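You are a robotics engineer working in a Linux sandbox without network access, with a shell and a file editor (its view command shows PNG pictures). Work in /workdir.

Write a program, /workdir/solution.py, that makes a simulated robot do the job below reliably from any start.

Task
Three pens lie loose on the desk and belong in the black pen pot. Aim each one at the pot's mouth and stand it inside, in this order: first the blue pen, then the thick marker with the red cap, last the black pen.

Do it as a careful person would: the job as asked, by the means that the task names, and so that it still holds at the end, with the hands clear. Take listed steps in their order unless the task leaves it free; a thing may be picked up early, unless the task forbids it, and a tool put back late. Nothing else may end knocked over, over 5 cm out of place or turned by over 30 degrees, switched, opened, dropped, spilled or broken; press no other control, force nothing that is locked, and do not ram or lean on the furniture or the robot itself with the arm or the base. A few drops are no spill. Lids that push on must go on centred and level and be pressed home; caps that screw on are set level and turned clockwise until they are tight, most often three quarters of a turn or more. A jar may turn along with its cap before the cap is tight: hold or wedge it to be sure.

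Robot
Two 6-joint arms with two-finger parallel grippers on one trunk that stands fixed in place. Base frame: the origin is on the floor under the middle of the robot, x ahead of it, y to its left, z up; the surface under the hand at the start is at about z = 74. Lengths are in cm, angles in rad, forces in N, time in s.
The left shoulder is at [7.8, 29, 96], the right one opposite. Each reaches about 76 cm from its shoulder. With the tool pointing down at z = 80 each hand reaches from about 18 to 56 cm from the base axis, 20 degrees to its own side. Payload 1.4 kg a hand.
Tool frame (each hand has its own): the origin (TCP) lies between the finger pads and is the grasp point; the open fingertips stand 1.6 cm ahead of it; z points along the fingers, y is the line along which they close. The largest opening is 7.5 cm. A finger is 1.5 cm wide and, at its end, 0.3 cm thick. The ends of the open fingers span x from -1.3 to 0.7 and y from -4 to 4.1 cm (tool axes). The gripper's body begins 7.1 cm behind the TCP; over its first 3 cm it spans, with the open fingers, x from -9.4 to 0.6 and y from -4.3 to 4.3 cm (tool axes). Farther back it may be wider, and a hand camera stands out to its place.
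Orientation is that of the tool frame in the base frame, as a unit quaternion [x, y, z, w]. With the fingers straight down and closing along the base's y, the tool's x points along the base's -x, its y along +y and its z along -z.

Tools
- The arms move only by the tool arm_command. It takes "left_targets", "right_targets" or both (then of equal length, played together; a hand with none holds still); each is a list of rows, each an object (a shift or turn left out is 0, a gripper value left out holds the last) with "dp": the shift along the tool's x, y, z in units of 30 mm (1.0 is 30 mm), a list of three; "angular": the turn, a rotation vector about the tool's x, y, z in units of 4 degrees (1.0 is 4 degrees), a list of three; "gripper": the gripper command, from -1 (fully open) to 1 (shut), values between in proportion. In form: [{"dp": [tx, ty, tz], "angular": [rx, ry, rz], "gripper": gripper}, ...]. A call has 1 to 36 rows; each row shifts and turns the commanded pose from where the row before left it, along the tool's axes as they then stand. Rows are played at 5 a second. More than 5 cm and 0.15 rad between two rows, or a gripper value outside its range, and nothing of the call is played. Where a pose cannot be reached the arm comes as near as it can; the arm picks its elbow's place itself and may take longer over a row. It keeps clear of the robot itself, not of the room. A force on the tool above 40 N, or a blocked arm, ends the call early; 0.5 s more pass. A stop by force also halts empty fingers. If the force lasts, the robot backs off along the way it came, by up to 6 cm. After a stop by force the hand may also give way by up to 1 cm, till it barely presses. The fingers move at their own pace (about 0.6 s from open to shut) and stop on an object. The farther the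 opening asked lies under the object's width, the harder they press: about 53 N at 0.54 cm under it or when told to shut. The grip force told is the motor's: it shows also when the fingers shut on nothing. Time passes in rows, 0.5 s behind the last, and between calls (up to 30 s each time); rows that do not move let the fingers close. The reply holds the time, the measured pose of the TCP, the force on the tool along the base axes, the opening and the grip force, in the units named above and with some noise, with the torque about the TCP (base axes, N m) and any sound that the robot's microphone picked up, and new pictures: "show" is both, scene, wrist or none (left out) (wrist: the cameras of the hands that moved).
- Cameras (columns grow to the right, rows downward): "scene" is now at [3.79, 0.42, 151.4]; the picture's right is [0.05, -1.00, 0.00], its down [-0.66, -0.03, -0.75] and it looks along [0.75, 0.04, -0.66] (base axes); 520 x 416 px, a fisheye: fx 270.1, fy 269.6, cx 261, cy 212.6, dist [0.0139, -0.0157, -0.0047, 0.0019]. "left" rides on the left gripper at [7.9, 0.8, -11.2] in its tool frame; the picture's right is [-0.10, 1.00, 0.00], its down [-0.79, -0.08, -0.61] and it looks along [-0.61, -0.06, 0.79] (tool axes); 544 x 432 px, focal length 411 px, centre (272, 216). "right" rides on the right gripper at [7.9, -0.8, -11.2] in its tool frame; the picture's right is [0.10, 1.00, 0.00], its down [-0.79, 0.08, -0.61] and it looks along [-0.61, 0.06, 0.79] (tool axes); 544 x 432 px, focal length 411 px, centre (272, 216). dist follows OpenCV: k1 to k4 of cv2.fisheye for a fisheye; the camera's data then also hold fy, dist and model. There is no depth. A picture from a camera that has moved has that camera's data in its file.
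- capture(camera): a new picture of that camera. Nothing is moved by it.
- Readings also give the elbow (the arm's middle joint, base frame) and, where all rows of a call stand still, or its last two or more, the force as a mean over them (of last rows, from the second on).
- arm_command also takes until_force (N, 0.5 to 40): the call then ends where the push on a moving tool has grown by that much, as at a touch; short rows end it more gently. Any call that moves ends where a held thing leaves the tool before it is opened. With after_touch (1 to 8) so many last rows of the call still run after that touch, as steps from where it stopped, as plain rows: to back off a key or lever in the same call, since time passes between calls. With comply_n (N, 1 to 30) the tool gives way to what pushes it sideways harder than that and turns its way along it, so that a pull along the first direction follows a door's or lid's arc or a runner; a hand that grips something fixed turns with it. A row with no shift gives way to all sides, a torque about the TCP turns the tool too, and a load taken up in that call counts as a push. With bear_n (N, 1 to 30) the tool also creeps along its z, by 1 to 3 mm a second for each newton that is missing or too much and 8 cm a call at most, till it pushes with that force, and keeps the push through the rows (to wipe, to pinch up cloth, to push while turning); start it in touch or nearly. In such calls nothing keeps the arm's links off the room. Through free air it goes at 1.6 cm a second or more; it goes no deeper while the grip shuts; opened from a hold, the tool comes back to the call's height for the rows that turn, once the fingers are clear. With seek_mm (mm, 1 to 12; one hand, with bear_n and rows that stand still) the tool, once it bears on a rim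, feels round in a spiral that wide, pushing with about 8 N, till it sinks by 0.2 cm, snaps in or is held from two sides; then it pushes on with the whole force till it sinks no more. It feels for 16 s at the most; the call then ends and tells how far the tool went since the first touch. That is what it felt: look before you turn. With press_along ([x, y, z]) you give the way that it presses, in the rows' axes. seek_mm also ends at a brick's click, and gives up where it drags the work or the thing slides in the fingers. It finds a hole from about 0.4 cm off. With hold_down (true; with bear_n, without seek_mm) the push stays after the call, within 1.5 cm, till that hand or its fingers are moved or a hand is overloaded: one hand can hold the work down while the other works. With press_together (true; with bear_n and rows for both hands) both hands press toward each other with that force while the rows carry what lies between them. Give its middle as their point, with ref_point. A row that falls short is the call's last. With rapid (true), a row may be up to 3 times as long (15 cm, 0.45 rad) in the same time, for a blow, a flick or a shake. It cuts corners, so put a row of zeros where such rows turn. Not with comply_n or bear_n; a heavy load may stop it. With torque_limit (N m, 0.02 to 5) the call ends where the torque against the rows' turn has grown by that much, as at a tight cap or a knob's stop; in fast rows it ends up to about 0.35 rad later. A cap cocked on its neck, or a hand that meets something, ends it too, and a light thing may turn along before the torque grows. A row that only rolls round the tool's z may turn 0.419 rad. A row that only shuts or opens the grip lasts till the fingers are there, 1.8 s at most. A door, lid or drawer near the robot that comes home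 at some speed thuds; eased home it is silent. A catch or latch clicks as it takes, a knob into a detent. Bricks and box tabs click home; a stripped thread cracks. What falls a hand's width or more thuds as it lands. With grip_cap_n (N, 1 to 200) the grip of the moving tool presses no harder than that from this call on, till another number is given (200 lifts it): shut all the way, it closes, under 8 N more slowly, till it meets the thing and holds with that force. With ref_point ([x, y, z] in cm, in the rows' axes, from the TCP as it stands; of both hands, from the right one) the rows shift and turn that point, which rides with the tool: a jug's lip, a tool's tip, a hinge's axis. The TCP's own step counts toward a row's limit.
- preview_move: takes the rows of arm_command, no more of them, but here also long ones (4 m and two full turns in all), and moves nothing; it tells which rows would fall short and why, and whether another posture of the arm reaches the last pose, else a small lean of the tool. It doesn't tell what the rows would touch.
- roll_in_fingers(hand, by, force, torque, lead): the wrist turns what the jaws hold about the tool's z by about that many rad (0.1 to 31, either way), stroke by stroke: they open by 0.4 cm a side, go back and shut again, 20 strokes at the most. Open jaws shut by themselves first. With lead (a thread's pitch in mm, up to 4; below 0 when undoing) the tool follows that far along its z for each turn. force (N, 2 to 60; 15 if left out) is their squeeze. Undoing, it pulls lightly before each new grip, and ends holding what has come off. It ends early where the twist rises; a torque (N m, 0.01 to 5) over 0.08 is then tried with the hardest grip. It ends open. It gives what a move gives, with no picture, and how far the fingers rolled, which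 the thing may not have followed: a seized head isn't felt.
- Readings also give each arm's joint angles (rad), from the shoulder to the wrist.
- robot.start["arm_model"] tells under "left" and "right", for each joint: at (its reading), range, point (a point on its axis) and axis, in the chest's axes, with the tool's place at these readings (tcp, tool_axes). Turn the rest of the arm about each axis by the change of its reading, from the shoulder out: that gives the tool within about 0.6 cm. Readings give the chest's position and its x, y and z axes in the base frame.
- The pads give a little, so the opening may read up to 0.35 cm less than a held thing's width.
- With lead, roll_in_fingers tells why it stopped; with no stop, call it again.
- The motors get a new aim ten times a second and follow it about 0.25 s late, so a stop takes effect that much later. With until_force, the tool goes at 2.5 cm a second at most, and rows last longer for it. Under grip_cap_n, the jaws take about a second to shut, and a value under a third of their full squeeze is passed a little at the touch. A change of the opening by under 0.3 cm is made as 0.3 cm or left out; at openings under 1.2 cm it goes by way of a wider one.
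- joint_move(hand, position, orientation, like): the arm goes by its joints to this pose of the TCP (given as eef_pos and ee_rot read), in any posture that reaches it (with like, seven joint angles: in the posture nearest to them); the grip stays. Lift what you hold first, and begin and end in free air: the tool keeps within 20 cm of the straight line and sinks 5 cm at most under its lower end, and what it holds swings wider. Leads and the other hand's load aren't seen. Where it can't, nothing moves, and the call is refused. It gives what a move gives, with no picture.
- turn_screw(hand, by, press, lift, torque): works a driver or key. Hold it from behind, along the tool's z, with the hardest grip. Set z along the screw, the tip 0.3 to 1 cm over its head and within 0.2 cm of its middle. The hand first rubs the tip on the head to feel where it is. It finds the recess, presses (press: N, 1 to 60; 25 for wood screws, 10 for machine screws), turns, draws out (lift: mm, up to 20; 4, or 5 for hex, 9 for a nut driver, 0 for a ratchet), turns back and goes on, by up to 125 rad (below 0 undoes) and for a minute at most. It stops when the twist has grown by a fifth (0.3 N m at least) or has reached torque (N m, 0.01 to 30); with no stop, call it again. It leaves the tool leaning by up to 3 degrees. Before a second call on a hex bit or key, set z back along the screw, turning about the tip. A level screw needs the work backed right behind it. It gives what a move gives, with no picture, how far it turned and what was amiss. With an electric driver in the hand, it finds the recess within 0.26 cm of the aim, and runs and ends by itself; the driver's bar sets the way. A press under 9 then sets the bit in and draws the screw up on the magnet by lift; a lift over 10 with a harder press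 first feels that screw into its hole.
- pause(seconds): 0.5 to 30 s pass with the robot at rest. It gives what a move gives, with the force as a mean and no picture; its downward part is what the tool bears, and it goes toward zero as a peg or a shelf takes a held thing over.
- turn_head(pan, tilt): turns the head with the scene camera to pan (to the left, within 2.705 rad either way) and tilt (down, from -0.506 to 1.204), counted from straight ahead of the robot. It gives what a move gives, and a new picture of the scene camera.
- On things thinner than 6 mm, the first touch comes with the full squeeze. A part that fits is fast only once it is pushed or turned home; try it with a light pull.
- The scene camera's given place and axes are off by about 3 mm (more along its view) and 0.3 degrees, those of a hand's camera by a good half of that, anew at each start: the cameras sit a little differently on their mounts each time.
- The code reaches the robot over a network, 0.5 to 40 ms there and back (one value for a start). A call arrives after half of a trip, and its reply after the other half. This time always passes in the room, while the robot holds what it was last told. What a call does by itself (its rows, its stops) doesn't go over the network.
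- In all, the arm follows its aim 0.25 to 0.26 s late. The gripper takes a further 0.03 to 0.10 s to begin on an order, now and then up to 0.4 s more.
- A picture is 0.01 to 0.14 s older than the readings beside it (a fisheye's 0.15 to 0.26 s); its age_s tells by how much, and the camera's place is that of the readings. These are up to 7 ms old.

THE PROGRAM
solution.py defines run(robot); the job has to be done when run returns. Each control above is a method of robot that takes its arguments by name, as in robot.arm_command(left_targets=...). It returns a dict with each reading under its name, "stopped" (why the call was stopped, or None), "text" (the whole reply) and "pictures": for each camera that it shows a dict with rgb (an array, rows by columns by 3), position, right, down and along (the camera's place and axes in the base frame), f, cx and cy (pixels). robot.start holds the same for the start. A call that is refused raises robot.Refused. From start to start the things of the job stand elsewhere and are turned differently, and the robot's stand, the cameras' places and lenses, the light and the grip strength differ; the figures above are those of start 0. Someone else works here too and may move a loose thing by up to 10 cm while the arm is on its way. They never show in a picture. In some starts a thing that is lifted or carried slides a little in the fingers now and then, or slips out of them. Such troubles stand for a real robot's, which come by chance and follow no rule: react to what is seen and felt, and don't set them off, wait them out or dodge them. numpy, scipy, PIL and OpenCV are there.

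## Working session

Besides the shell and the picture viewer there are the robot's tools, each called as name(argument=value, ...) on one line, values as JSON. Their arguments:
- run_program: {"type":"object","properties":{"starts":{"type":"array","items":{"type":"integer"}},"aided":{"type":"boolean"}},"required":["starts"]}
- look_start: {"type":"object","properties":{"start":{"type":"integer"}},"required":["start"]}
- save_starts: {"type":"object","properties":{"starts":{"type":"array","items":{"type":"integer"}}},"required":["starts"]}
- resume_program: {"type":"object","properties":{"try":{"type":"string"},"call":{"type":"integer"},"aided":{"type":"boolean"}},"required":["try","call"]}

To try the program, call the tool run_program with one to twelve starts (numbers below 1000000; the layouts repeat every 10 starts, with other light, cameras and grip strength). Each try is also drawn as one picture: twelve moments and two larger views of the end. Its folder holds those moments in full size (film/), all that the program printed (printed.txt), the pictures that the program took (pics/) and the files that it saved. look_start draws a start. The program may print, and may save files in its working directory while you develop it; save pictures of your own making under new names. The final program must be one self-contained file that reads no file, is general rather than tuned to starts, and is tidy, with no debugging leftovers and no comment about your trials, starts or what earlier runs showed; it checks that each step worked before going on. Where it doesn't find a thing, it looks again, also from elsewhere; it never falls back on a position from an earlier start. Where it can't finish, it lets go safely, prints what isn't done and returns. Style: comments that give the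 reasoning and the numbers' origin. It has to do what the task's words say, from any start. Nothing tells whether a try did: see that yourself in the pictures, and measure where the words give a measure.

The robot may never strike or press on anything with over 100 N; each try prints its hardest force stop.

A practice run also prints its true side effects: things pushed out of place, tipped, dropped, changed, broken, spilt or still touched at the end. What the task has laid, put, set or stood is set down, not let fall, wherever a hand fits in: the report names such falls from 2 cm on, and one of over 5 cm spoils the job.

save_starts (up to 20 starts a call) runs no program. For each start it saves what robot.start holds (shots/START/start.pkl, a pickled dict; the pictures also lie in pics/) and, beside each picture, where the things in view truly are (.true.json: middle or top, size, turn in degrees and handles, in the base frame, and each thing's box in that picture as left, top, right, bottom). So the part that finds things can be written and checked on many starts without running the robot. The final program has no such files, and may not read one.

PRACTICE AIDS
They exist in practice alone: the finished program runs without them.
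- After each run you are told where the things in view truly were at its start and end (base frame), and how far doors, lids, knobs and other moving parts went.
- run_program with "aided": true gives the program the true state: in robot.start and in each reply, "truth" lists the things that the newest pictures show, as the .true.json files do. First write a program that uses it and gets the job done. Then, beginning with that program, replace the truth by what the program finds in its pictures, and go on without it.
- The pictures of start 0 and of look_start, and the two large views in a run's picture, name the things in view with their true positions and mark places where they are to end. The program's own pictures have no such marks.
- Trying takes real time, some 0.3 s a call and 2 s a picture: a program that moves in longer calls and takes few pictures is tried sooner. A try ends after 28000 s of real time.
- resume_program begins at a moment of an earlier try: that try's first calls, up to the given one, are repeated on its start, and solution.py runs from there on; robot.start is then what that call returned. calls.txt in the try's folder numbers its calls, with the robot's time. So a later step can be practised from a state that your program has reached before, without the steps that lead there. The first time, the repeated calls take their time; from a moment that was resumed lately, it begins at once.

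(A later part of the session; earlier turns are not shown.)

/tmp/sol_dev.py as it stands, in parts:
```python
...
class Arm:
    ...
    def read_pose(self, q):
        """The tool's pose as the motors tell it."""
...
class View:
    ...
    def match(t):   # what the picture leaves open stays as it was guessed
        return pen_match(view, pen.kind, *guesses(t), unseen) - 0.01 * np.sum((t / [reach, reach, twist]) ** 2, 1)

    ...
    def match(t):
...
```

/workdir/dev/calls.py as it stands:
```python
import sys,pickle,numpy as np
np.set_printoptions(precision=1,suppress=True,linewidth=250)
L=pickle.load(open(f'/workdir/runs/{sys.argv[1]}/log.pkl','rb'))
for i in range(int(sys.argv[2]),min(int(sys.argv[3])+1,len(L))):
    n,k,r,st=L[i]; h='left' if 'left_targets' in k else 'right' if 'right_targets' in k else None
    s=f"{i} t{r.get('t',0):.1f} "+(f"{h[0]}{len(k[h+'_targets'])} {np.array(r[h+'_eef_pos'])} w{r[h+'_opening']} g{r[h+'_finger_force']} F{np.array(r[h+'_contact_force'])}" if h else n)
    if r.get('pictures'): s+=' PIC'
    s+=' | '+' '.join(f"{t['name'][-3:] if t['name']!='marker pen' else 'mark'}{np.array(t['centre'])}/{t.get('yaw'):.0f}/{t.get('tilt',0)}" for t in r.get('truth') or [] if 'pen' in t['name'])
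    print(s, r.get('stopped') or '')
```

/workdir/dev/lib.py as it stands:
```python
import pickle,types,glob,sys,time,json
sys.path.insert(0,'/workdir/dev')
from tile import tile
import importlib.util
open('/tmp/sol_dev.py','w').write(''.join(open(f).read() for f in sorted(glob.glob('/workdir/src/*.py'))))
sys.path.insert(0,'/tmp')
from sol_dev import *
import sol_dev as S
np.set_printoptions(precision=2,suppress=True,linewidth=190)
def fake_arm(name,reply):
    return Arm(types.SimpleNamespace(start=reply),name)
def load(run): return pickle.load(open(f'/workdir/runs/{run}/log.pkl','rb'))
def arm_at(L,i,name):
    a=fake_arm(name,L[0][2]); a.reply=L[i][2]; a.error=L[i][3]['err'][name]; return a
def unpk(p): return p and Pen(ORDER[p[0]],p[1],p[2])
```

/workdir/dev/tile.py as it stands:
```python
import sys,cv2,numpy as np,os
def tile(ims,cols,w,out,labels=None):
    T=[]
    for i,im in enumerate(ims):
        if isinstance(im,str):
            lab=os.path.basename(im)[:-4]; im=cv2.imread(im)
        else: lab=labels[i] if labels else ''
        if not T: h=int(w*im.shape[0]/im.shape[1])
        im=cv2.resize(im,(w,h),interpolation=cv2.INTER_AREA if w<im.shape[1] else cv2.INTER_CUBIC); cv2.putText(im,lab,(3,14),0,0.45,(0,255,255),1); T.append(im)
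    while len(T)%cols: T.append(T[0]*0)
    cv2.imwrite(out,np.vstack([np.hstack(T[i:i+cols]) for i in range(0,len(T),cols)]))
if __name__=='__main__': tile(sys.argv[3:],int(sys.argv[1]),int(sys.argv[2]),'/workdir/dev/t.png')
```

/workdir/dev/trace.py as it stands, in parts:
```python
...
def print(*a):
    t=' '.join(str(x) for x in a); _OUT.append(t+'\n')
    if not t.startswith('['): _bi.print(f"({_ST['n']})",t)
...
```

```bash
cd /workdir; python3 dev/calls.py 007_start1 150 206 | cut -c1-230; python3 dev/calls.py 007_start1 238 273 | cut -c1-230
```

```text
150 t236.1 l7 [40.7 23.2 79.3] w1.72 g27.0 F[ 1.5  0.4 -2.1] | pen[62.2 -1.9 80.3]/80/58 pot[63.1 -1.5 78.9]/92/0 mark[38.2 18.7 78.5]/62/55 pen[58.  14.8 74.5]/177/0 
151 t242.1 l27 [ 63.6  -0.7 101.5] w1.68 g25.9 F[-6.3  2.8 -1.4] | pen[62.2 -1.9 80.3]/80/58 pot[63.1 -1.5 78.9]/92/0 mark[66.1 -3.4 97.6]/140/108 pen[58.  14.8 74.5]/177/0 
152 t242.8 r1 [ 53.9 -21.6 102.2] w7.49 g0.2 F[-4.1 -0.5 -2.7] PIC | pen[62.2 -1.9 80.3]/80/58 pot[63.1 -1.5 78.9]/92/0 mark[66.1 -3.4 97.6]/140/108 pen[58.  14.8 74.5]/177/0 
153 t245.8 l9 [ 58.4   1.7 103.5] w1.68 g26.3 F[-5.4  3.6 -2.9] | pen[62.2 -1.9 80.3]/80/58 pot[63.1 -1.5 78.9]/92/0 mark[60.2  0.5 98.4]/163/96 pen[58.  14.8 74.5]/177/0 
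154 t246.7 l2 [ 58.4   1.8 103.2] w1.68 g26.5 F[-3.9  3.5 -1.8] | pen[62.2 -1.9 80.3]/80/58 pot[63.1 -1.5 78.9]/92/0 mark[59.9  0.6 98.1]/162/95 pen[58.  14.8 74.5]/177/0 
155 t247.4 r1 [ 53.9 -21.6 102.2] w7.49 g0.1 F[-4.6 -0.3 -3.4] PIC | pen[62.2 -1.9 80.3]/80/58 pot[63.1 -1.5 78.9]/92/0 mark[59.9  0.6 98.1]/162/95 pen[58.  14.8 74.5]/177/0 
156 t249.8 l7 [58.6  1.6 96.2] w1.68 g26.5 F[10.6 -4.6  1.9] | pen[62.2 -1.9 80.3]/80/58 pot[63.1 -1.5 78.9]/92/0 mark[60.1  0.4 91. ]/155/96 pen[58.  14.8 74.5]/177/0 
157 t250.9 l3 [58.6  1.6 96.8] w1.68 g26.6 F[ 1.4 -0.3 -2.6] | pen[62.2 -1.9 80.3]/80/58 pot[63.1 -1.5 78.9]/92/0 mark[60.2  0.4 91.6]/156/96 pen[58.  14.8 74.5]/177/0 
158 t251.8 l2 [58.7  1.5 97.7] w1.68 g26.9 F[ 4.9 -1.4  0.8] | pen[62.2 -1.9 80.3]/80/58 pot[63.1 -1.5 78.9]/92/0 mark[60.4  0.3 92.6]/156/97 pen[58.  14.8 74.5]/177/0 
159 t252.6 r1 [ 53.9 -21.6 102.2] w7.49 g0.1 F[-4.4  0.6 -2. ] PIC | pen[62.2 -1.9 80.3]/80/58 pot[63.1 -1.5 78.9]/92/0 mark[60.4  0.3 92.6]/156/97 pen[58.  14.8 74.5]/177/0 
160 t253.9 l1 [58.9  1.4 97.7] w1.68 g26.8 F[ 4.9 -2.   0.7] | pen[62.2 -1.9 80.3]/80/58 pot[63.1 -1.5 78.9]/92/0 mark[60.6  0.2 92.6]/156/97 pen[58.  14.8 74.5]/177/0 
161 t255.2 l4 [ 58.9   1.4 102.5] w1.68 g27.2 F[-4.5  2.3 -1.8] | pen[62.2 -1.9 80.3]/80/58 pot[63.1 -1.5 78.9]/92/0 mark[60.7  0.  97.5]/155/98 pen[58.  14.8 74.5]/177/0 
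162 t255.9 r1 [ 53.9 -21.6 102.2] w7.49 g0.0 F[-3.6  0.  -2.4] PIC | pen[62.2 -1.9 80.3]/80/58 pot[63.1 -1.5 78.9]/92/0 mark[60.7  0.  97.5]/155/98 pen[58.  14.8 74.5]/177/0 
163 t258.1 l5 [ 56.    1.3 102.1] w1.68 g26.4 F[11.2 -6.1  3.3] | pen[62.2 -1.9 80.3]/80/58 pot[63.1 -1.5 78.9]/92/0 mark[57.4  0.1 96.9]/159/94 pen[58.  14.8 74.5]/177/0 
164 t259.2 l3 [ 55.5   1.5 102.7] w1.68 g26.8 F[ 1.5 -1.6 -0.7] | pen[62.2 -1.9 80.3]/80/58 pot[63.1 -1.5 78.9]/92/0 mark[57.   0.3 97.5]/158/95 pen[58.  14.8 74.5]/177/0 
165 t260.1 l2 [ 55.6   1.6 103.2] w1.68 g27.0 F[-4.   2.4 -3. ] | pen[62.2 -1.9 80.3]/80/58 pot[63.1 -1.5 78.9]/92/0 mark[57.1  0.3 98. ]/158/95 pen[58.  14.8 74.5]/177/0 
166 t260.8 r1 [ 53.9 -21.6 102.2] w7.49 g0.1 F[-4.2 -0.5 -2.3] PIC | pen[62.2 -1.9 80.3]/80/58 pot[63.1 -1.5 78.9]/92/0 mark[57.1  0.3 98. ]/158/95 pen[58.  14.8 74.5]/177/0 
167 t263.5 l8 [56.9  0.8 98.9] w1.68 g26.8 F[0.2 0.5 1.5] | pen[62.2 -1.9 80.3]/80/58 pot[63.1 -1.5 78.9]/92/0 mark[58.5 -0.5 93.9]/156/97 pen[58.  14.8 74.5]/177/0 
168 t264.6 l3 [56.9  0.8 96.7] w1.68 g26.6 F[-2.3  1.6  0.9] | pen[62.2 -1.9 80.3]/80/58 pot[63.1 -1.5 78.9]/92/0 mark[58.4 -0.5 91.6]/156/96 pen[58.  14.8 74.5]/177/0 
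169 t265.5 l2 [56.9  0.8 96.7] w1.68 g26.6 F[-2.9  1.3 -1.2] | pen[62.2 -1.9 80.3]/80/58 pot[63.1 -1.5 78.9]/92/0 mark[58.4 -0.5 91.6]/156/96 pen[58.  14.8 74.5]/177/0 
170 t266.2 r1 [ 53.9 -21.6 102.2] w7.49 g0.0 F[-3.9 -0.9 -1.8] PIC | pen[62.2 -1.9 80.3]/80/58 pot[63.1 -1.5 78.9]/92/0 mark[58.4 -0.5 91.6]/156/96 pen[58.  14.8 74.5]/177/0 
171 t267.5 l1 [57.   0.8 96.6] w1.68 g27.5 F[-3.3  2.4 -0.5] | pen[62.2 -1.9 80.3]/80/58 pot[63.1 -1.5 78.9]/92/0 mark[58.5 -0.6 91.5]/156/96 pen[58.  14.8 74.5]/177/0 
172 t269.0 l5 [ 57.    0.8 101.3] w1.68 g27.2 F[-4.6  3.4 -1.8] | pen[62.2 -1.9 80.3]/80/58 pot[63.1 -1.5 78.9]/92/0 mark[58.6 -0.6 96.2]/156/96 pen[58.  14.8 74.5]/177/0 
173 t269.7 r1 [ 53.9 -21.6 102.2] w7.49 g0.1 F[-2.9 -0.8 -1.6] PIC | pen[62.2 -1.9 80.3]/80/58 pot[63.1 -1.5 78.9]/92/0 mark[58.6 -0.6 96.2]/156/96 pen[58.  14.8 74.5]/177/0 
174 t272.1 l6 [ 59.6   3.4 103.1] w1.68 g26.6 F[-5.4  1.8 -1.6] | pen[62.2 -1.9 80.3]/80/58 pot[63.1 -1.5 78.9]/92/0 mark[60.9  1.4 98. ]/140/97 pen[58.  14.8 74.5]/177/0 
175 t273.0 l2 [ 59.6   3.6 103. ] w1.68 g26.5 F[-3.9  1.5 -1. ] | pen[62.2 -1.9 80.3]/80/58 pot[63.1 -1.5 78.9]/92/0 mark[60.9  1.5 98. ]/140/97 pen[58.  14.8 74.5]/177/0 
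176 t273.7 r1 [ 53.9 -21.6 102.2] w7.49 g0.0 F[-3.3 -0.9 -1.1] PIC | pen[62.2 -1.9 80.3]/80/58 pot[63.1 -1.5 78.9]/92/0 mark[60.9  1.5 98. ]/140/97 pen[58.  14.8 74.5]/177/0 
177 t276.5 l8 [60.9  2.8 96.9] w1.68 g26.5 F[-4.4  3.  -0.5] | pen[62.2 -1.9 80.3]/80/58 pot[63.1 -1.5 78.9]/92/0 mark[62.1  1.2 91.7]/139/96 pen[58.  14.8 74.5]/177/0 
178 t277.4 l2 [60.9  2.2 97.1] w1.68 g26.8 F[0.3 0.4 0.5] | pen[62.2 -1.9 80.3]/80/58 pot[63.1 -1.5 78.9]/92/0 mark[62.2  0.6 91.9]/142/96 pen[58.  14.8 74.5]/177/0 
179 t278.1 r1 [ 53.9 -21.5 102.2] w7.49 g0.0 F[-3.5 -1.  -1.1] PIC | pen[62.2 -1.9 80.3]/80/58 pot[63.1 -1.5 78.9]/92/0 mark[62.2  0.6 91.8]/142/96 pen[58.  14.8 74.5]/177/0 
180 t279.5 l1 [60.7  2.3 95.7] w1.68 g27.1 F[ 3.1 -1.5  1.2] | pen[62.2 -1.9 80.3]/80/58 pot[63.1 -1.5 78.9]/92/0 mark[61.9  0.7 90.4]/141/95 pen[58.  14.8 74.5]/177/0 
181 t280.3 l1 [61.   2.3 95.5] w1.68 g27.1 F[ 5.5 -2.9  2.8] | pen[62.2 -1.9 80.3]/80/58 pot[63.1 -1.5 78.9]/92/0 mark[62.2  0.6 90.3]/142/96 pen[58.  14.8 74.5]/177/0 
182 t281.6 l4 [61.   2.2 99. ] w1.68 g27.1 F[-4.5  2.4 -1.3] | pen[62.2 -1.9 80.3]/80/58 pot[63.1 -1.5 78.9]/92/0 mark[62.3  0.6 93.8]/143/96 pen[58.  14.8 74.5]/177/0 
183 t282.3 r1 [ 53.9 -21.5 102.2] w7.49 g0.1 F[-2.1 -0.4 -0.7] PIC | pen[62.2 -1.9 80.3]/80/58 pot[63.1 -1.5 78.9]/92/0 mark[62.3  0.6 93.8]/143/96 pen[58.  14.8 74.5]/177/0 
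184 t284.6 l6 [ 59.4   2.8 101.3] w1.68 g27.2 F[ 9.  -4.2  2.4] | pen[62.2 -1.9 80.3]/80/58 pot[63.1 -1.5 78.9]/92/0 mark[60.9  0.5 96.4]/139/99 pen[58.  14.8 74.5]/177/0 
185 t285.8 l3 [ 59.3   3.1 102.8] w1.68 g26.7 F[ 4.5 -3.   1.4] | pen[62.2 -1.9 80.3]/80/58 pot[63.1 -1.5 78.9]/92/0 mark[60.9  0.6 98.1]/139/101 pen[58.  14.8 74.5]/177/0 
186 t286.5 r1 [ 53.9 -21.5 102.2] w7.49 g0.0 F[-2.   0.1 -1.4] PIC | pen[62.2 -1.9 80.3]/80/58 pot[63.1 -1.5 78.9]/92/0 mark[60.9  0.6 98.1]/139/101 pen[58.  14.8 74.5]/177/0 
187 t289.2 l8 [60.9  1.9 98.4] w1.68 g26.5 F[-6.1  3.1 -2.3] | pen[62.2 -1.9 80.3]/80/58 pot[63.1 -1.5 78.9]/92/0 mark[62.3  0.1 93.3]/140/97 pen[58.  14.8 74.5]/177/0 
188 t290.3 l3 [60.9  1.6 97.4] w1.68 g27.0 F[-0.6  0.7  0.4] | pen[62.2 -1.9 80.3]/80/58 pot[63.1 -1.5 78.9]/92/0 mark[62.2 -0.1 92.3]/141/97 pen[58.  14.8 74.5]/177/0 
189 t291.2 l2 [60.8  1.6 97. ] w1.68 g26.8 F[-3.7  2.2 -1.3] | pen[62.2 -1.9 80.3]/80/58 pot[63.1 -1.5 78.9]/92/0 mark[62.1 -0.1 91.9]/141/96 pen[58.  14.8 74.5]/177/0 
190 t291.9 r1 [ 53.9 -21.5 102.2] w7.49 g0.0 F[-3.1  0.2 -1. ] PIC | pen[62.2 -1.9 80.3]/80/58 pot[63.1 -1.5 78.9]/92/0 mark[62.1 -0.1 91.9]/141/96 pen[58.  14.8 74.5]/177/0 
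191 t293.2 l1 [60.9  1.6 96.5] w1.68 g26.8 F[-3.6  2.   0. ] | pen[62.2 -1.9 80.3]/80/58 pot[63.1 -1.5 78.9]/92/0 mark[62.2 -0.1 91.4]/141/96 pen[58.  14.8 74.5]/177/0 
192 t293.9 l1 [61.   1.5 95.8] w1.68 g27.0 F[ 3.  -0.3  1.6] | pen[62.2 -1.9 80.3]/80/58 pot[63.1 -1.5 78.9]/92/0 mark[62.3 -0.2 90.7]/141/96 pen[58.  14.8 74.5]/177/0 
193 t294.6 l1 [61.2  1.5 95.2] w1.68 g26.8 F[ 4.9 -1.5  1.9] | pen[62.2 -1.9 80.3]/80/58 pot[63.1 -1.5 78.9]/92/0 mark[62.5 -0.2 90. ]/141/96 pen[58.  14.8 74.5]/177/0 
194 t295.3 l1 [61.3  1.4 94.6] w1.68 g26.8 F[ 0.7 -0.1  2.1] | pen[62.2 -1.9 80.3]/80/58 pot[63.1 -1.5 78.9]/92/0 mark[62.7 -0.3 89.5]/141/96 pen[58.  14.8 74.5]/177/0 
195 t296.0 l1 [61.4  1.3 94.3] w1.68 g26.7 F[0.3 0.8 0.8] | pen[62.2 -1.9 80.3]/80/58 pot[63.1 -1.5 78.9]/92/0 mark[62.7 -0.3 89.2]/141/96 pen[58.  14.8 74.5]/177/0 
196 t296.7 l1 [61.4  1.3 93.8] w1.68 g26.8 F[0.3 0.3 1.6] | pen[62.2 -1.9 80.3]/80/58 pot[63.1 -1.5 78.9]/92/0 mark[62.8 -0.4 88.7]/141/96 pen[58.  14.8 74.5]/177/0 
197 t297.4 l1 [61.5  1.2 93.5] w1.68 g26.7 F[-2.2  0.8  1.3] | pen[62.2 -1.9 80.3]/80/58 pot[63.1 -1.5 78.9]/92/0 mark[62.8 -0.4 88.4]/141/96 pen[58.  14.8 74.5]/177/0 
198 t298.2 l1 [61.5  1.2 93.1] w1.68 g26.9 F[-1.4  1.1  0.7] | pen[62.2 -1.9 80.3]/80/58 pot[63.1 -1.5 78.9]/92/0 mark[62.8 -0.4 88. ]/141/96 pen[58.  14.8 74.5]/177/0 
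199 t298.9 r1 [ 53.9 -21.5 102.2] w7.49 g0.0 F[-0.9  0.2 -1.3] PIC | pen[62.2 -1.9 80.3]/80/58 pot[63.1 -1.5 78.9]/92/0 mark[62.8 -0.4 88. ]/141/96 pen[58.  14.8 74.5]/177/0 
200 t300.3 l1 [61.5  1.  92.1] w1.68 g27.0 F[-6.5  3.4 -0.4] | pen[62.2 -1.9 80.3]/80/58 pot[63.1 -1.5 78.9]/92/0 mark[62.8 -0.6 86.9]/140/96 pen[58.  14.8 74.5]/177/0 
201 t301.0 l1 [61.8  0.6 91.3] w1.68 g27.1 F[-9.4  4.9 -1.5] | pen[62.2 -1.9 80.3]/80/58 pot[63.1 -1.5 78.9]/92/0 mark[63.  -1.  86.1]/140/96 pen[58.  14.8 74.5]/177/0 
202 t301.7 l1 [62.   0.4 90.8] w1.68 g26.7 F[-5.1  2.8  0.2] | pen[62.2 -1.9 80.3]/80/58 pot[63.1 -1.5 78.9]/92/0 mark[63.3 -1.2 85.7]/141/96 pen[58.  14.8 74.5]/177/0 
203 t302.4 l1 [62.2  0.2 90.2] w1.68 g26.9 F[-4.9  3.2  0.7] | pen[62.2 -1.9 80.3]/80/58 pot[63.1 -1.5 78.9]/92/0 mark[63.4 -1.4 85.1]/141/96 pen[58.  14.8 74.5]/177/0 
204 t303.2 l1 [62.4  0.1 89.8] w1.68 g27.0 F[ 1.9 -0.4  1.4] | pen[62.2 -1.9 80.3]/80/58 pot[63.1 -1.5 78.9]/92/0 mark[63.8 -1.6 84.7]/142/96 pen[58.  14.8 74.5]/177/0 
205 t303.9 l1 [62.5 -0.  89.4] w1.68 g26.8 F[0.3 0.8 0.8] | pen[62.2 -1.9 80.3]/80/58 pot[63.1 -1.5 78.9]/92/0 mark[63.9 -1.7 84.3]/142/96 pen[58.  14.8 74.5]/177/0 
206 t307.3 r14 [ 26.  -31.9 100.4] w7.49 g0.1 F[2.2 1.  2.2] | pen[62.2 -1.9 80.3]/80/58 pot[63.1 -1.5 78.9]/92/0 mark[63.9 -1.7 84.2]/142/96 pen[58.  14.8 74.5]/177/0 
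238 t357.6 r1 [ 53.7 -21.6 102.3] w7.49 g0.2 F[-4.2 -0.2 -1.4] PIC | pen[62.2 -1.9 80.3]/80/58 pot[63.1 -1.5 78.9]/92/0 mark[63.1 -1.3 98.5]/-95/88 pen[58.  14.8 74.5]/177/0 
239 t360.3 l8 [62.9 -0.  96.4] w1.72 g26.9 F[ 3.9 -2.5  0.6] | pen[62.2 -1.9 80.3]/80/58 pot[63.1 -1.5 78.9]/92/0 mark[62.7 -0.8 91.6]/-79/88 pen[58.  14.8 74.5]/177/0 
240 t361.2 l2 [62.7  0.1 96.2] w1.72 g26.4 F[ 0.1 -0.1 -1.2] | pen[62.2 -1.9 80.3]/80/58 pot[63.1 -1.5 78.9]/92/0 mark[62.6 -0.7 91.4]/-95/88 pen[58.  14.8 74.5]/177/0 
241 t362.1 l2 [62.7  0.  96.9] w1.72 g26.4 F[ 0.9 -1.1 -2.2] | pen[62.2 -1.9 80.3]/80/58 pot[63.1 -1.5 78.9]/92/0 mark[62.7 -0.8 92.1]/-122/89 pen[58.  14.8 74.5]/177/0 
242 t362.8 r1 [ 53.8 -21.5 102.3] w7.49 g0.1 F[-4.1 -1.1 -2.7] PIC | pen[62.2 -1.9 80.3]/80/58 pot[63.1 -1.5 78.9]/92/0 mark[62.7 -0.7 92.1]/-122/89 pen[58.  14.8 74.5]/177/0 
243 t364.1 l1 [62.9  0.  97.1] w1.72 g26.3 F[ 8.2 -3.5  0.9] | pen[62.2 -1.9 80.3]/80/58 pot[63.1 -1.5 78.9]/92/0 mark[62.9 -0.8 92.3]/-142/89 pen[58.  14.8 74.5]/177/0 
244 t365.5 l4 [ 62.9   0.  100.5] w1.72 g26.8 F[-1.6 -0.1 -2.9] | pen[62.2 -1.9 80.3]/80/58 pot[63.1 -1.5 78.9]/92/0 mark[62.9 -0.8 95.7]/-128/89 pen[58.  14.8 74.5]/177/0 
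245 t366.2 r1 [ 53.8 -21.5 102.3] w7.49 g0.0 F[-4.2 -0.5 -1.2] PIC | pen[62.2 -1.9 80.3]/80/58 pot[63.1 -1.5 78.9]/92/0 mark[62.9 -0.8 95.8]/-129/89 pen[58.  14.8 74.5]/177/0 
246 t368.3 l5 [ 60.6   0.9 103.5] w1.72 g26.5 F[ 2.2 -1.3 -0.1] | pen[62.2 -1.9 80.3]/80/58 pot[63.1 -1.5 78.9]/92/0 mark[60.7  0.  98.7]/-177/90 pen[58.  14.8 74.5]/177/0 
247 t369.2 l2 [ 60.5   0.8 103.1] w1.72 g26.1 F[-0.1 -0.4 -0.1] | pen[62.2 -1.9 80.3]/80/58 pot[63.1 -1.5 78.9]/92/0 mark[60.6  0.1 98.2]/178/90 pen[58.  14.8 74.5]/177/0 
248 t369.9 r1 [ 53.8 -21.5 102.3] w7.49 g0.1 F[-3.4 -0.6 -1. ] PIC | pen[62.2 -1.9 80.3]/80/58 pot[63.1 -1.5 78.9]/92/0 mark[60.6  0.1 98.2]/178/90 pen[58.  14.8 74.5]/177/0 
249 t372.4 l7 [60.4  0.6 98.9] w1.72 g26.5 F[0.3 1.1 1.3] | pen[62.2 -1.9 80.3]/80/58 pot[63.1 -1.5 78.9]/92/0 mark[61.  -0.5 94.1]/150/93 pen[58.  14.8 74.5]/177/0 
250 t373.5 l3 [60.4  0.5 96.9] w1.72 g26.3 F[ 2.4 -0.1  1.7] | pen[62.2 -1.9 80.3]/80/58 pot[63.1 -1.5 78.9]/92/0 mark[60.8 -0.5 92.1]/146/92 pen[58.  14.8 74.5]/177/0 
251 t374.2 r1 [ 53.8 -21.5 102.3] w7.49 g0.1 F[-3.9 -0.5 -1.3] PIC | pen[62.2 -1.9 80.3]/80/58 pot[63.1 -1.5 78.9]/92/0 mark[60.8 -0.5 92.1]/146/92 pen[58.  14.8 74.5]/177/0 
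252 t375.5 l1 [60.5  0.3 96.2] w1.72 g27.1 F[-2.9  0.6 -0.6] | pen[62.2 -1.9 80.3]/80/58 pot[63.1 -1.5 78.9]/92/0 mark[60.9 -0.6 91.4]/146/92 pen[58.  14.8 74.5]/177/0 
253 t376.2 l1 [60.6  0.3 95.6] w1.72 g26.3 F[-3.7  1.9  1.2] | pen[62.2 -1.9 80.3]/80/58 pot[63.1 -1.5 78.9]/92/0 mark[61.  -0.6 90.8]/146/92 pen[58.  14.8 74.5]/177/0 
254 t376.9 l1 [60.8  0.2 95. ] w1.72 g27.0 F[ 3.  -0.2  2.3] | pen[62.2 -1.9 80.3]/80/58 pot[63.1 -1.5 78.9]/92/0 mark[61.2 -0.8 90.2]/146/92 pen[58.  14.8 74.5]/177/0 
255 t377.6 l1 [60.8  0.2 94.5] w1.72 g26.6 F[0.6 0.4 1.9] | pen[62.2 -1.9 80.3]/80/58 pot[63.1 -1.5 78.9]/92/0 mark[61.2 -0.8 89.7]/146/92 pen[58.  14.8 74.5]/177/0 
256 t378.4 l1 [60.9  0.1 94.1] w1.72 g26.9 F[0.2 0.  2.3] | pen[62.2 -1.9 80.3]/80/58 pot[63.1 -1.5 78.9]/92/0 mark[61.3 -0.8 89.3]/146/92 pen[58.  14.8 74.5]/177/0 
257 t379.1 l1 [60.8  0.1 93.7] w1.72 g26.8 F[0.7 1.1 1.9] | pen[62.2 -1.9 80.3]/80/58 pot[63.1 -1.5 78.9]/92/0 mark[61.2 -0.8 88.9]/146/92 pen[58.  14.8 74.5]/177/0 
258 t379.8 l1 [60.8  0.1 93.3] w1.72 g26.7 F[-0.5  0.1  1.8] | pen[62.2 -1.9 80.3]/80/58 pot[63.1 -1.5 78.9]/92/0 mark[61.2 -0.8 88.5]/146/92 pen[58.  14.8 74.5]/177/0 
259 t380.5 r1 [ 53.8 -21.5 102.3] w7.49 g0.0 F[-3.5 -0.6 -1.2] PIC | pen[62.2 -1.9 80.3]/80/58 pot[63.1 -1.5 78.9]/92/0 mark[61.2 -0.8 88.5]/146/92 pen[58.  14.8 74.5]/177/0 
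260 t381.8 l1 [60.9  0.1 92.6] w1.72 g26.8 F[-0.9  1.   2.8] | pen[62.3 -2.1 80.3]/81/58 pot[63.2 -1.7 78.9]/93/0 mark[61.3 -0.8 87.8]/146/92 pen[58.  14.8 74.5]/177/0 
261 t382.5 l1 [61.1  0.  92. ] w1.72 g26.9 F[-1.8  0.8  2.6] | pen[63.1 -2.2 80.2]/91/60 pot[63.2 -1.7 78.9]/93/0 mark[61.5 -0.9 87.2]/147/92 pen[58.  14.8 74.5]/177/0 
262 t383.2 l1 [61.1  0.  91.3] w1.72 g26.9 F[0.4 1.  2.1] | pen[63.5 -2.2 80.2]/94/60 pot[63.2 -1.7 78.9]/93/0 mark[61.5 -0.9 86.5]/147/92 pen[58.  14.8 74.5]/177/0 
263 t383.9 l1 [61.1 -0.1 90.5] w1.72 g26.1 F[ 3.3 -0.9  1.4] | pen[63.8 -2.2 80.2]/97/62 pot[63.2 -1.7 78.9]/93/0 mark[61.5 -1.  85.7]/147/92 pen[58.  14.8 74.5]/177/0 
264 t384.6 l1 [61.1 -0.1 89.9] w1.72 g26.5 F[0.  0.4 1.8] | pen[63.8 -2.2 80.2]/97/62 pot[63.2 -1.7 78.9]/93/0 mark[61.6 -1.  85.1]/147/92 pen[58.  14.8 74.5]/177/0 
265 t385.4 l1 [61.1 -0.1 89.1] w1.72 g26.8 F[-1.8  1.8  1.3] | pen[63.8 -2.2 80.2]/97/62 pot[63.2 -1.7 78.9]/93/0 mark[61.5 -1.  84.3]/147/92 pen[58.  14.8 74.5]/177/0 
266 t386.1 l1 [61.2 -0.2 88.5] w1.72 g26.8 F[0.3 0.5 1.7] | pen[63.8 -2.2 80.2]/97/62 pot[63.2 -1.7 78.9]/93/0 mark[61.6 -1.1 83.6]/147/92 pen[58.  14.8 74.5]/177/0 
267 t386.8 l1 [61.1 -0.2 87.8] w1.72 g26.8 F[1.1 0.  3.4] | pen[63.8 -2.2 80.2]/97/62 pot[63.2 -1.7 78.9]/93/0 mark[61.5 -1.1 83. ]/147/92 pen[58.  14.8 74.5]/177/0 
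268 t387.5 l1 [61.1 -0.1 86.9] w1.72 g26.8 F[0.6 0.2 2.6] | pen[63.8 -2.2 80.2]/97/62 pot[63.2 -1.7 78.9]/93/0 mark[61.5 -1.1 82.1]/147/92 pen[58.  14.8 74.5]/177/0 
269 t388.2 l1 [61.  -0.1 86.3] w1.72 g26.6 F[-0.9  1.1  1.8] | pen[63.8 -2.2 80.2]/97/62 pot[63.2 -1.7 78.9]/93/0 mark[61.4 -1.  81.5]/146/92 pen[58.  14.8 74.5]/177/0 
270 t388.9 l1 [61.1 -0.2 86. ] w1.72 g26.6 F[-1.3  1.3  3.1] | pen[63.8 -2.2 80.2]/97/62 pot[63.2 -1.7 78.9]/93/0 mark[61.4 -1.1 81.3]/146/92 pen[58.  14.8 74.5]/177/0 
271 t389.6 l1 [61.1 -0.2 86. ] w1.72 g26.9 F[-3.5  2.6  2.7] | pen[63.8 -2.2 80.2]/96/62 pot[63.2 -1.8 78.9]/93/0 mark[61.5 -1.1 81.2]/147/92 pen[58.  14.8 74.5]/177/0 
272 t390.4 l1 [61.3 -0.3 85.9] w1.72 g26.6 F[-5.4  2.6  3.5] | pen[64.  -2.3 80.2]/96/62 pot[63.4 -1.8 78.9]/93/0 mark[61.7 -1.2 81.2]/147/92 pen[58.  14.8 74.5]/177/0 
273 t391.3 l1 [61.2 -0.3 85.6] w3.0 g0.1 F[-2.2  2.7  2.1] | pen[64.  -2.3 80.2]/96/62 pot[63.4 -1.8 78.9]/93/0 mark[61.5 -0.8 81.1]/136/96 pen[58.  14.8 74.5]/177/0 
```

```bash
cd /workdir; cat > dev/e21.py <<'E'
from lib import *
import re
for run in sorted(glob.glob(f'runs/{sys.argv[1]}_*')):
    L=load(run[5:])
    for line in open(run+'/trace.txt'):
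        m=re.match(r'\[(\d+) t\d+\] feel_way (\w+)@\[(.*?)\].*-> (\S+)',line)
        if not m: continue
        n=int(m[1]); h=m[2]; z=float(m[3].split()[2])
        if (z>80)!=(sys.argv[2]=='pot'): continue
        i=n; out=[]
        a=fake_arm(h,L[0][2])
        def P(i): a.reply=L[i][2]; return a.read_pose(a.joints)
        while h+'_targets' in L[i][1] and len(L[i][1][h+'_targets'])==1 and 'dp' in L[i][1][h+'_targets'][0]:
            d=P(i-1)[:3,:3]@np.array(L[i][1][h+'_targets'][0]['dp'])*3
            out.append(f"{-(P(i)[2,3]-P(i-1)[2,3])*100:.0f}/{-d[2]*10:.0f}"); i-=1
        print(run[9:],n,h[0],m[4],' '.join(out[::-1]))
E
python3 dev/e21.py 007 pot
```

```text
start1 73 l -5.33 9/7
start1 89 l -0.16 77/7 47/7 84/7 83/7 22/3 18/3 59/3
start1 102 l -0.64 66/7 71/7 72/7 63/7 80/7 69/7 55/7 81/7 65/7 29/3 15/3 6/3
start1 160 l -4.16 14/7
start1 171 l -3.71 15/7
start1 181 l -2.53 138/8 11/7
start1 198 l -0.12 60/7 73/7 72/7 49/7 22/3 48/4 33/3 43/3
start1 205 l -2.93 109/6 63/6 56/7 64/7 36/7 47/7
start1 243 l -4.08 -19/7
start1 258 l -0.13 67/7 63/7 59/7 51/7 32/3 45/4 36/4
start1 272 l 0.19 86/7 48/7 73/7 79/7 60/7 81/7 54/7 67/7 95/7 58/3 28/3 14/3 6/3
start10 49 r -3.87 17/7
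start10 60 r -2.92 42/7 37/7
start10 76 r -0.03 95/7 67/7 74/7 62/7 30/4 28/3 50/3
start10 91 r 0.97 44/7 82/7 76/7 63/7 61/7 106/7 65/7 30/3 42/3 43/3 35/3 60/3 -0/3 -3/3
start10 156 r -0.11 100/7 53/7 60/7 78/7 34/4 37/4 45/3 32/3
start10 173 r 0.38 79/7 53/7 74/7 79/7 46/7 69/7 86/7 82/7 31/3 16/3 21/3 38/3 51/3 34/4 -1/3 17/3
start10 237 r 0.01 30/7 89/7 67/7 65/7 36/4 25/4 48/4
start10 250 r -1.04 70/7 82/7 56/7 88/7 63/7 73/7 74/7 61/7 59/7 36/4 6/4 -1/4
start11 73 l -4.30 -13/7
start11 89 l -0.23 64/7 70/7 70/7 39/4 45/3 36/4 26/4
start11 105 l 0.17 150/7 52/7 74/7 44/7 81/7 51/7 38/7 75/7 44/4 27/4 40/4 12/4 46/4 -6/4 9/4
start11 184 l -0.25 59/7 48/7 87/7 55/7 73/7 41/3 38/3 52/3
start11 198 l 0.46 45/7 76/7 59/7 79/7 93/7 86/7 92/7 36/3 46/3 28/3 42/4 -4/4 2/4
start12 86 r 0.22 60/7 66/7 58/7 38/3 37/3 26/3 57/3
start12 102 r 0.57 78/7 71/7 66/7 63/7 82/7 63/7 73/7 71/7 32/3 23/3 48/3 30/3 39/3 -3/3 2/3
start12 157 r -3.96 -4/7
start12 168 r -3.23 -14/7
start12 247 l -0.19 75/7 69/7 52/7 73/7 24/4 43/3 40/3
start12 262 l 0.04 70/7 63/7 80/7 64/7 70/7 75/7 83/7 66/7 15/4 40/3 40/3 44/3 21/3 2/3
start12 370 l -0.02 63/7 65/7 87/7 44/7 40/3 43/3 40/3 38/3
start12 385 l 0.23 76/7 59/7 81/7 62/7 73/7 70/7 81/7 12/3 41/3 28/3 42/3 60/3 1/3 7/3
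start13 50 r -3.11 48/7 18/7
start13 66 r -0.20 62/7 68/7 72/7 81/7 21/4 38/3 43/3 26/4
start13 81 r -0.12 66/7 71/7 63/7 70/7 73/7 59/7 81/7 75/7 50/3 15/3 32/3 36/3 -2/3 -2/3
start13 143 l -0.18 61/7 81/7 53/7 80/7 36/3 25/3 44/3 15/3
start13 150 l -4.12 108/7 55/7 51/7 53/7 28/7 9/7
start13 165 l 0.05 60/7 67/7 74/7 58/7 35/3 48/3 24/3 37/3
start13 171 l -4.40 87/7 82/7 50/7 27/7 13/7
start13 183 l -1.37 111/7 87/7 24/4 -18/4
start13 200 l -0.07 28/7 69/7 56/7 76/7 32/3 42/3 40/3 29/3
start13 216 l 0.27 64/7 62/7 53/7 58/7 103/7 61/7 83/7 64/7 25/3 33/3 42/3 37/3 41/3 -5/3 11/3
start13 252 l -4.08 12/7
start13 277 l 0.19 110/7 47/7 54/7 61/7 40/3 40/4 50/3
start13 329 l -4.58 8/7
start13 344 l -0.03 78/7 77/7 53/7 83/7 20/3 34/3 43/3
start13 353 l -1.98 84/7 51/7 75/7 56/7 90/7 64/7 80/7 18/7
start14 48 r -3.71 1/7
start14 63 r -0.07 55/7 95/7 48/7 71/7 28/3 50/3 34/3
start14 80 r 0.77 62/7 74/7 55/7 83/7 74/7 70/7 73/7 65/7 39/3 34/3 31/3 34/3 39/3 24/4 4/3 8/3
start14 141 l -0.15 83/7 45/7 80/7 69/7 37/3 26/3 41/3
start14 154 l -0.71 57/7 89/7 69/7 59/7 78/7 56/7 75/7 92/7 100/7 45/3 2/3 -1/4
start15 65 l -0.20 83/7 60/7 67/7 34/3 32/3 35/3 43/3
start15 83 l 0.88 62/7 78/7 57/7 80/7 69/7 76/7 72/7 67/7 61/7 34/3 34/3 31/3 41/3 29/3 25/3 -6/3 13/3
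start15 139 l -3.45 12/7
start15 153 l 0.10 56/7 58/7 77/7 65/7 38/3 40/3 42/3
start15 170 l 1.11 51/7 73/7 77/7 65/7 62/7 82/7 73/7 71/7 46/4 18/3 42/3 32/3 37/3 41/3 22/3 3/3
start16 53 r -0.19 63/7 73/7 70/7 40/3 34/3 41/3 15/3
start16 69 r -0.07 89/7 80/7 45/7 74/7 75/7 60/7 79/7 81/7 26/3 29/3 36/4 36/3 23/3 4/3 -7/3
start17 53 r 0.12 61/7 78/7 61/7 40/3 41/3 24/3 46/3
start17 69 r -0.10 63/7 73/7 69/7 78/7 53/7 83/7 75/7 63/7 62/7 29/3 43/3 36/3 28/3 0/3 1/3
start17 126 l -0.02 64/7 66/7 63/7 34/4 36/3 40/3 47/3
start17 141 l -0.19 91/7 78/7 61/7 70/7 77/7 54/7 75/7 72/7 33/3 22/4 39/3 33/4 9/3 4/4
start17 181 l -0.18 68/7 52/7 85/7 75/7 57/7 36/3 47/3 37/3 31/3
start17 194 l 0.13 73/7 77/7 65/7 65/7 87/7 65/7 68/7 32/3 36/3 44/3 9/4 11/3
start18 53 r -0.28 63/7 69/7 74/7 32/3 36/3 26/3 38/3
start18 69 r 0.70 72/7 67/7 84/7 56/7 77/7 86/7 53/7 80/7 25/3 38/3 32/3 36/3 37/3 16/4 3/3
start18 108 r -0.15 72/7 67/7 77/7 72/7 66/7 41/3 25/3 46/3 28/3
start18 132 r -0.24 77/7 78/7 63/7 73/7 69/7 32/3 45/3 28/3
start18 148 r 0.11 71/7 63/7 90/7 62/7 72/7 54/7 84/7 70/7 59/7 30/3 40/3 35/3 42/3 -3/3 5/3
start19 54 r -0.18 70/7 84/7 60/7 42/3 26/3 53/4 21/3
start19 68 r -0.21 78/7 69/7 66/7 67/7 78/7 64/7 61/7 62/7 73/7 42/3 20/3 16/4 0/4
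start19 160 r -0.20 78/7 77/7 54/7 68/7 48/3 24/3 48/3
start19 175 r -0.01 66/7 78/7 61/7 83/7 70/7 62/7 65/7 73/7 60/7 42/3 44/3 24/3 8/3 19/3
start7 63 r -0.14 68/7 61/7 65/7 70/7 53/3 35/3 33/3
start7 80 r 0.40 63/7 69/7 81/7 60/7 77/7 61/7 77/7 69/7 33/3 40/3 26/3 43/3 19/3 33/3 7/3 -1/3
start7 136 l -0.19 84/7 69/7 71/7 66/7 37/3 32/3 32/3
start7 152 l 0.36 66/7 71/7 74/7 74/7 67/7 68/7 69/7 65/7 32/3 35/3 40/3 40/3 40/3 7/3 7/3
```

```bash
cd /workdir; python3 dev/e21.py 007 desk
```

```text
start1 31 r 0.07 14/3 43/3 28/3 4/3 -0/4
start1 42 r 0.03 76/7 21/4 45/4 18/4 31/4 -0/3 -0/4
start1 61 l -0.13 22/4 34/4 34/4 26/4 -0/4 3/4
start1 122 r -0.34 6/3 73/4 -2/3 8/4
start1 130 r -0.29 17/3 51/3 -1/3 9/4
start1 148 l -0.18 26/4 36/4 37/4 20/4 1/4
start1 213 l -0.51 48/4 42/4 15/4 3/4
start1 231 l -0.23 40/4 30/4 36/4 -0/4 2/4
start10 37 r 0.15 22/4 32/4 34/4 32/4 32/4 8/4 -5/4
start10 109 r -0.30 49/7 58/4 23/4 8/4 11/4
start10 118 r 0.02 42/4 40/3 41/3 9/3 0/3
start10 137 r 0.16 43/4 34/4 14/4 59/4 23/4 -8/4
start10 192 l -0.09 50/4 23/3 32/3 24/3 2/4 9/4
start10 200 l -0.23 23/3 41/3 -4/4 9/4
start10 219 r 0.04 25/4 41/4 30/4 38/4 4/3 -1/4
start11 33 r 0.09 118/7 14/4 21/4 24/4 5/4
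start11 42 r -0.02 58/4 24/3 40/3 -0/3 15/3
start11 60 l -0.26 57/4 21/4 54/4 -1/3 -0/4
start11 123 r -1.63 -4/4 3/4
start11 140 r -0.20 39/3 57/3 48/3 -0/3 -3/4
start11 147 r -0.44 74/3 2/3 2/3
start11 165 l -0.16 22/4 31/4 33/4 20/4 1/4
start12 35 r 0.32 43/4 30/4 34/4 37/4 32/4 4/4 -4/4
start12 48 r 0.42 75/7 33/4 31/4 40/4 34/4 26/4 39/4 5/4 -0/4
start12 68 r 0.47 46/4 33/4 47/4 32/4 34/4 16/4 -0/4
start12 122 r 0.20 10/4 20/4 45/4 40/4 20/4 -5/4
start12 130 r -0.24 22/3 41/3 -4/3 11/4
start12 144 r -1.33 -8/3
start12 185 l -0.14 46/4 31/4 28/4 23/4 4/4 9/4
start12 202 l -0.19 39/4 39/4 30/4 12/4 -0/4
start12 212 l -0.25 13/4 29/4 27/4 36/4 19/4 4/4
start12 230 l -0.14 32/3 32/4 29/4 23/3 -2/4
start12 282 l 0.02 25/4 25/4 32/4 37/4 9/3 -1/3
start12 290 l -0.16 53/4 23/4 6/4 -7/4
start12 352 l -0.11 47/4 9/4 39/4 29/4 5/4 1/4
start13 36 r -0.02 49/4 27/4 36/4 46/4 -0/3 -0/3
start13 99 r -0.26 -2/4 124/4 3/4 4/4
start13 106 r -0.88 23/3 7/3 -3/4
start13 125 l 0.25 44/4 15/4 52/4 35/4 1/4 6/4
start13 239 l 0.08 67/7 63/4 17/4 27/4 0/3 4/4
start13 292 l 0.06 30/4 31/3 38/3 11/3 2/4
start13 317 l 0.18 70/7 34/4 40/4 24/4 46/4 4/4 7/4
start14 36 r -0.00 56/4 15/4 42/4 36/4 14/3 -1/3
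start14 98 r -0.24 39/4 23/4 62/4 9/3 1/3
start14 104 r -0.96 10/3 -4/4
start14 123 l 0.15 6/4 47/4 30/4 21/4 15/4 1/4
start15 48 l 0.23 34/4 20/4 36/4 32/4 41/4 8/3 -0/3
start15 102 r -0.51 44/4 35/4 -2/4 5/4
start15 109 r -0.77 91/7 7/3 0/4
start15 127 l 0.09 45/4 36/4 39/4 11/4 1/4
start16 36 r -0.01 30/4 18/4 18/4 36/4 10/4 -1/4
start16 104 r -0.89 9/4 -3/4
start16 112 r -0.37 22/4 31/4 13/4 1/4
start17 35 r -0.42 34/4 38/4 29/4 12/4 -0/4
start17 85 r -0.85 67/4 10/4 -0/4
start17 91 r -1.13 14/4 5/4
start17 109 l -0.37 35/4 26/4 20/4 8/4 5/4
start17 161 l 0.10 26/3 43/3 44/4 2/4 0/4
start18 36 r 0.03 47/4 31/4 26/4 40/4 4/4 13/4
start18 88 r -0.28 30/4 35/4 18/4 -0/3
start19 36 r -0.19 42/4 36/4 26/4 28/4 -0/4 4/4
start19 119 r -0.21 44/3 24/3 29/4 11/4 -3/4
start19 126 r -0.36 60/3 4/3 13/3
start19 143 r -0.10 42/3 40/3 10/3 5/3
start7 47 r -0.03 31/4 24/4 45/4 21/4 6/4 2/4
start7 96 r -0.49 50/4 17/4 3/4
start7 101 r -1.57 24/7
start7 118 l -0.54 31/4 32/4 2/4 -2/4
```

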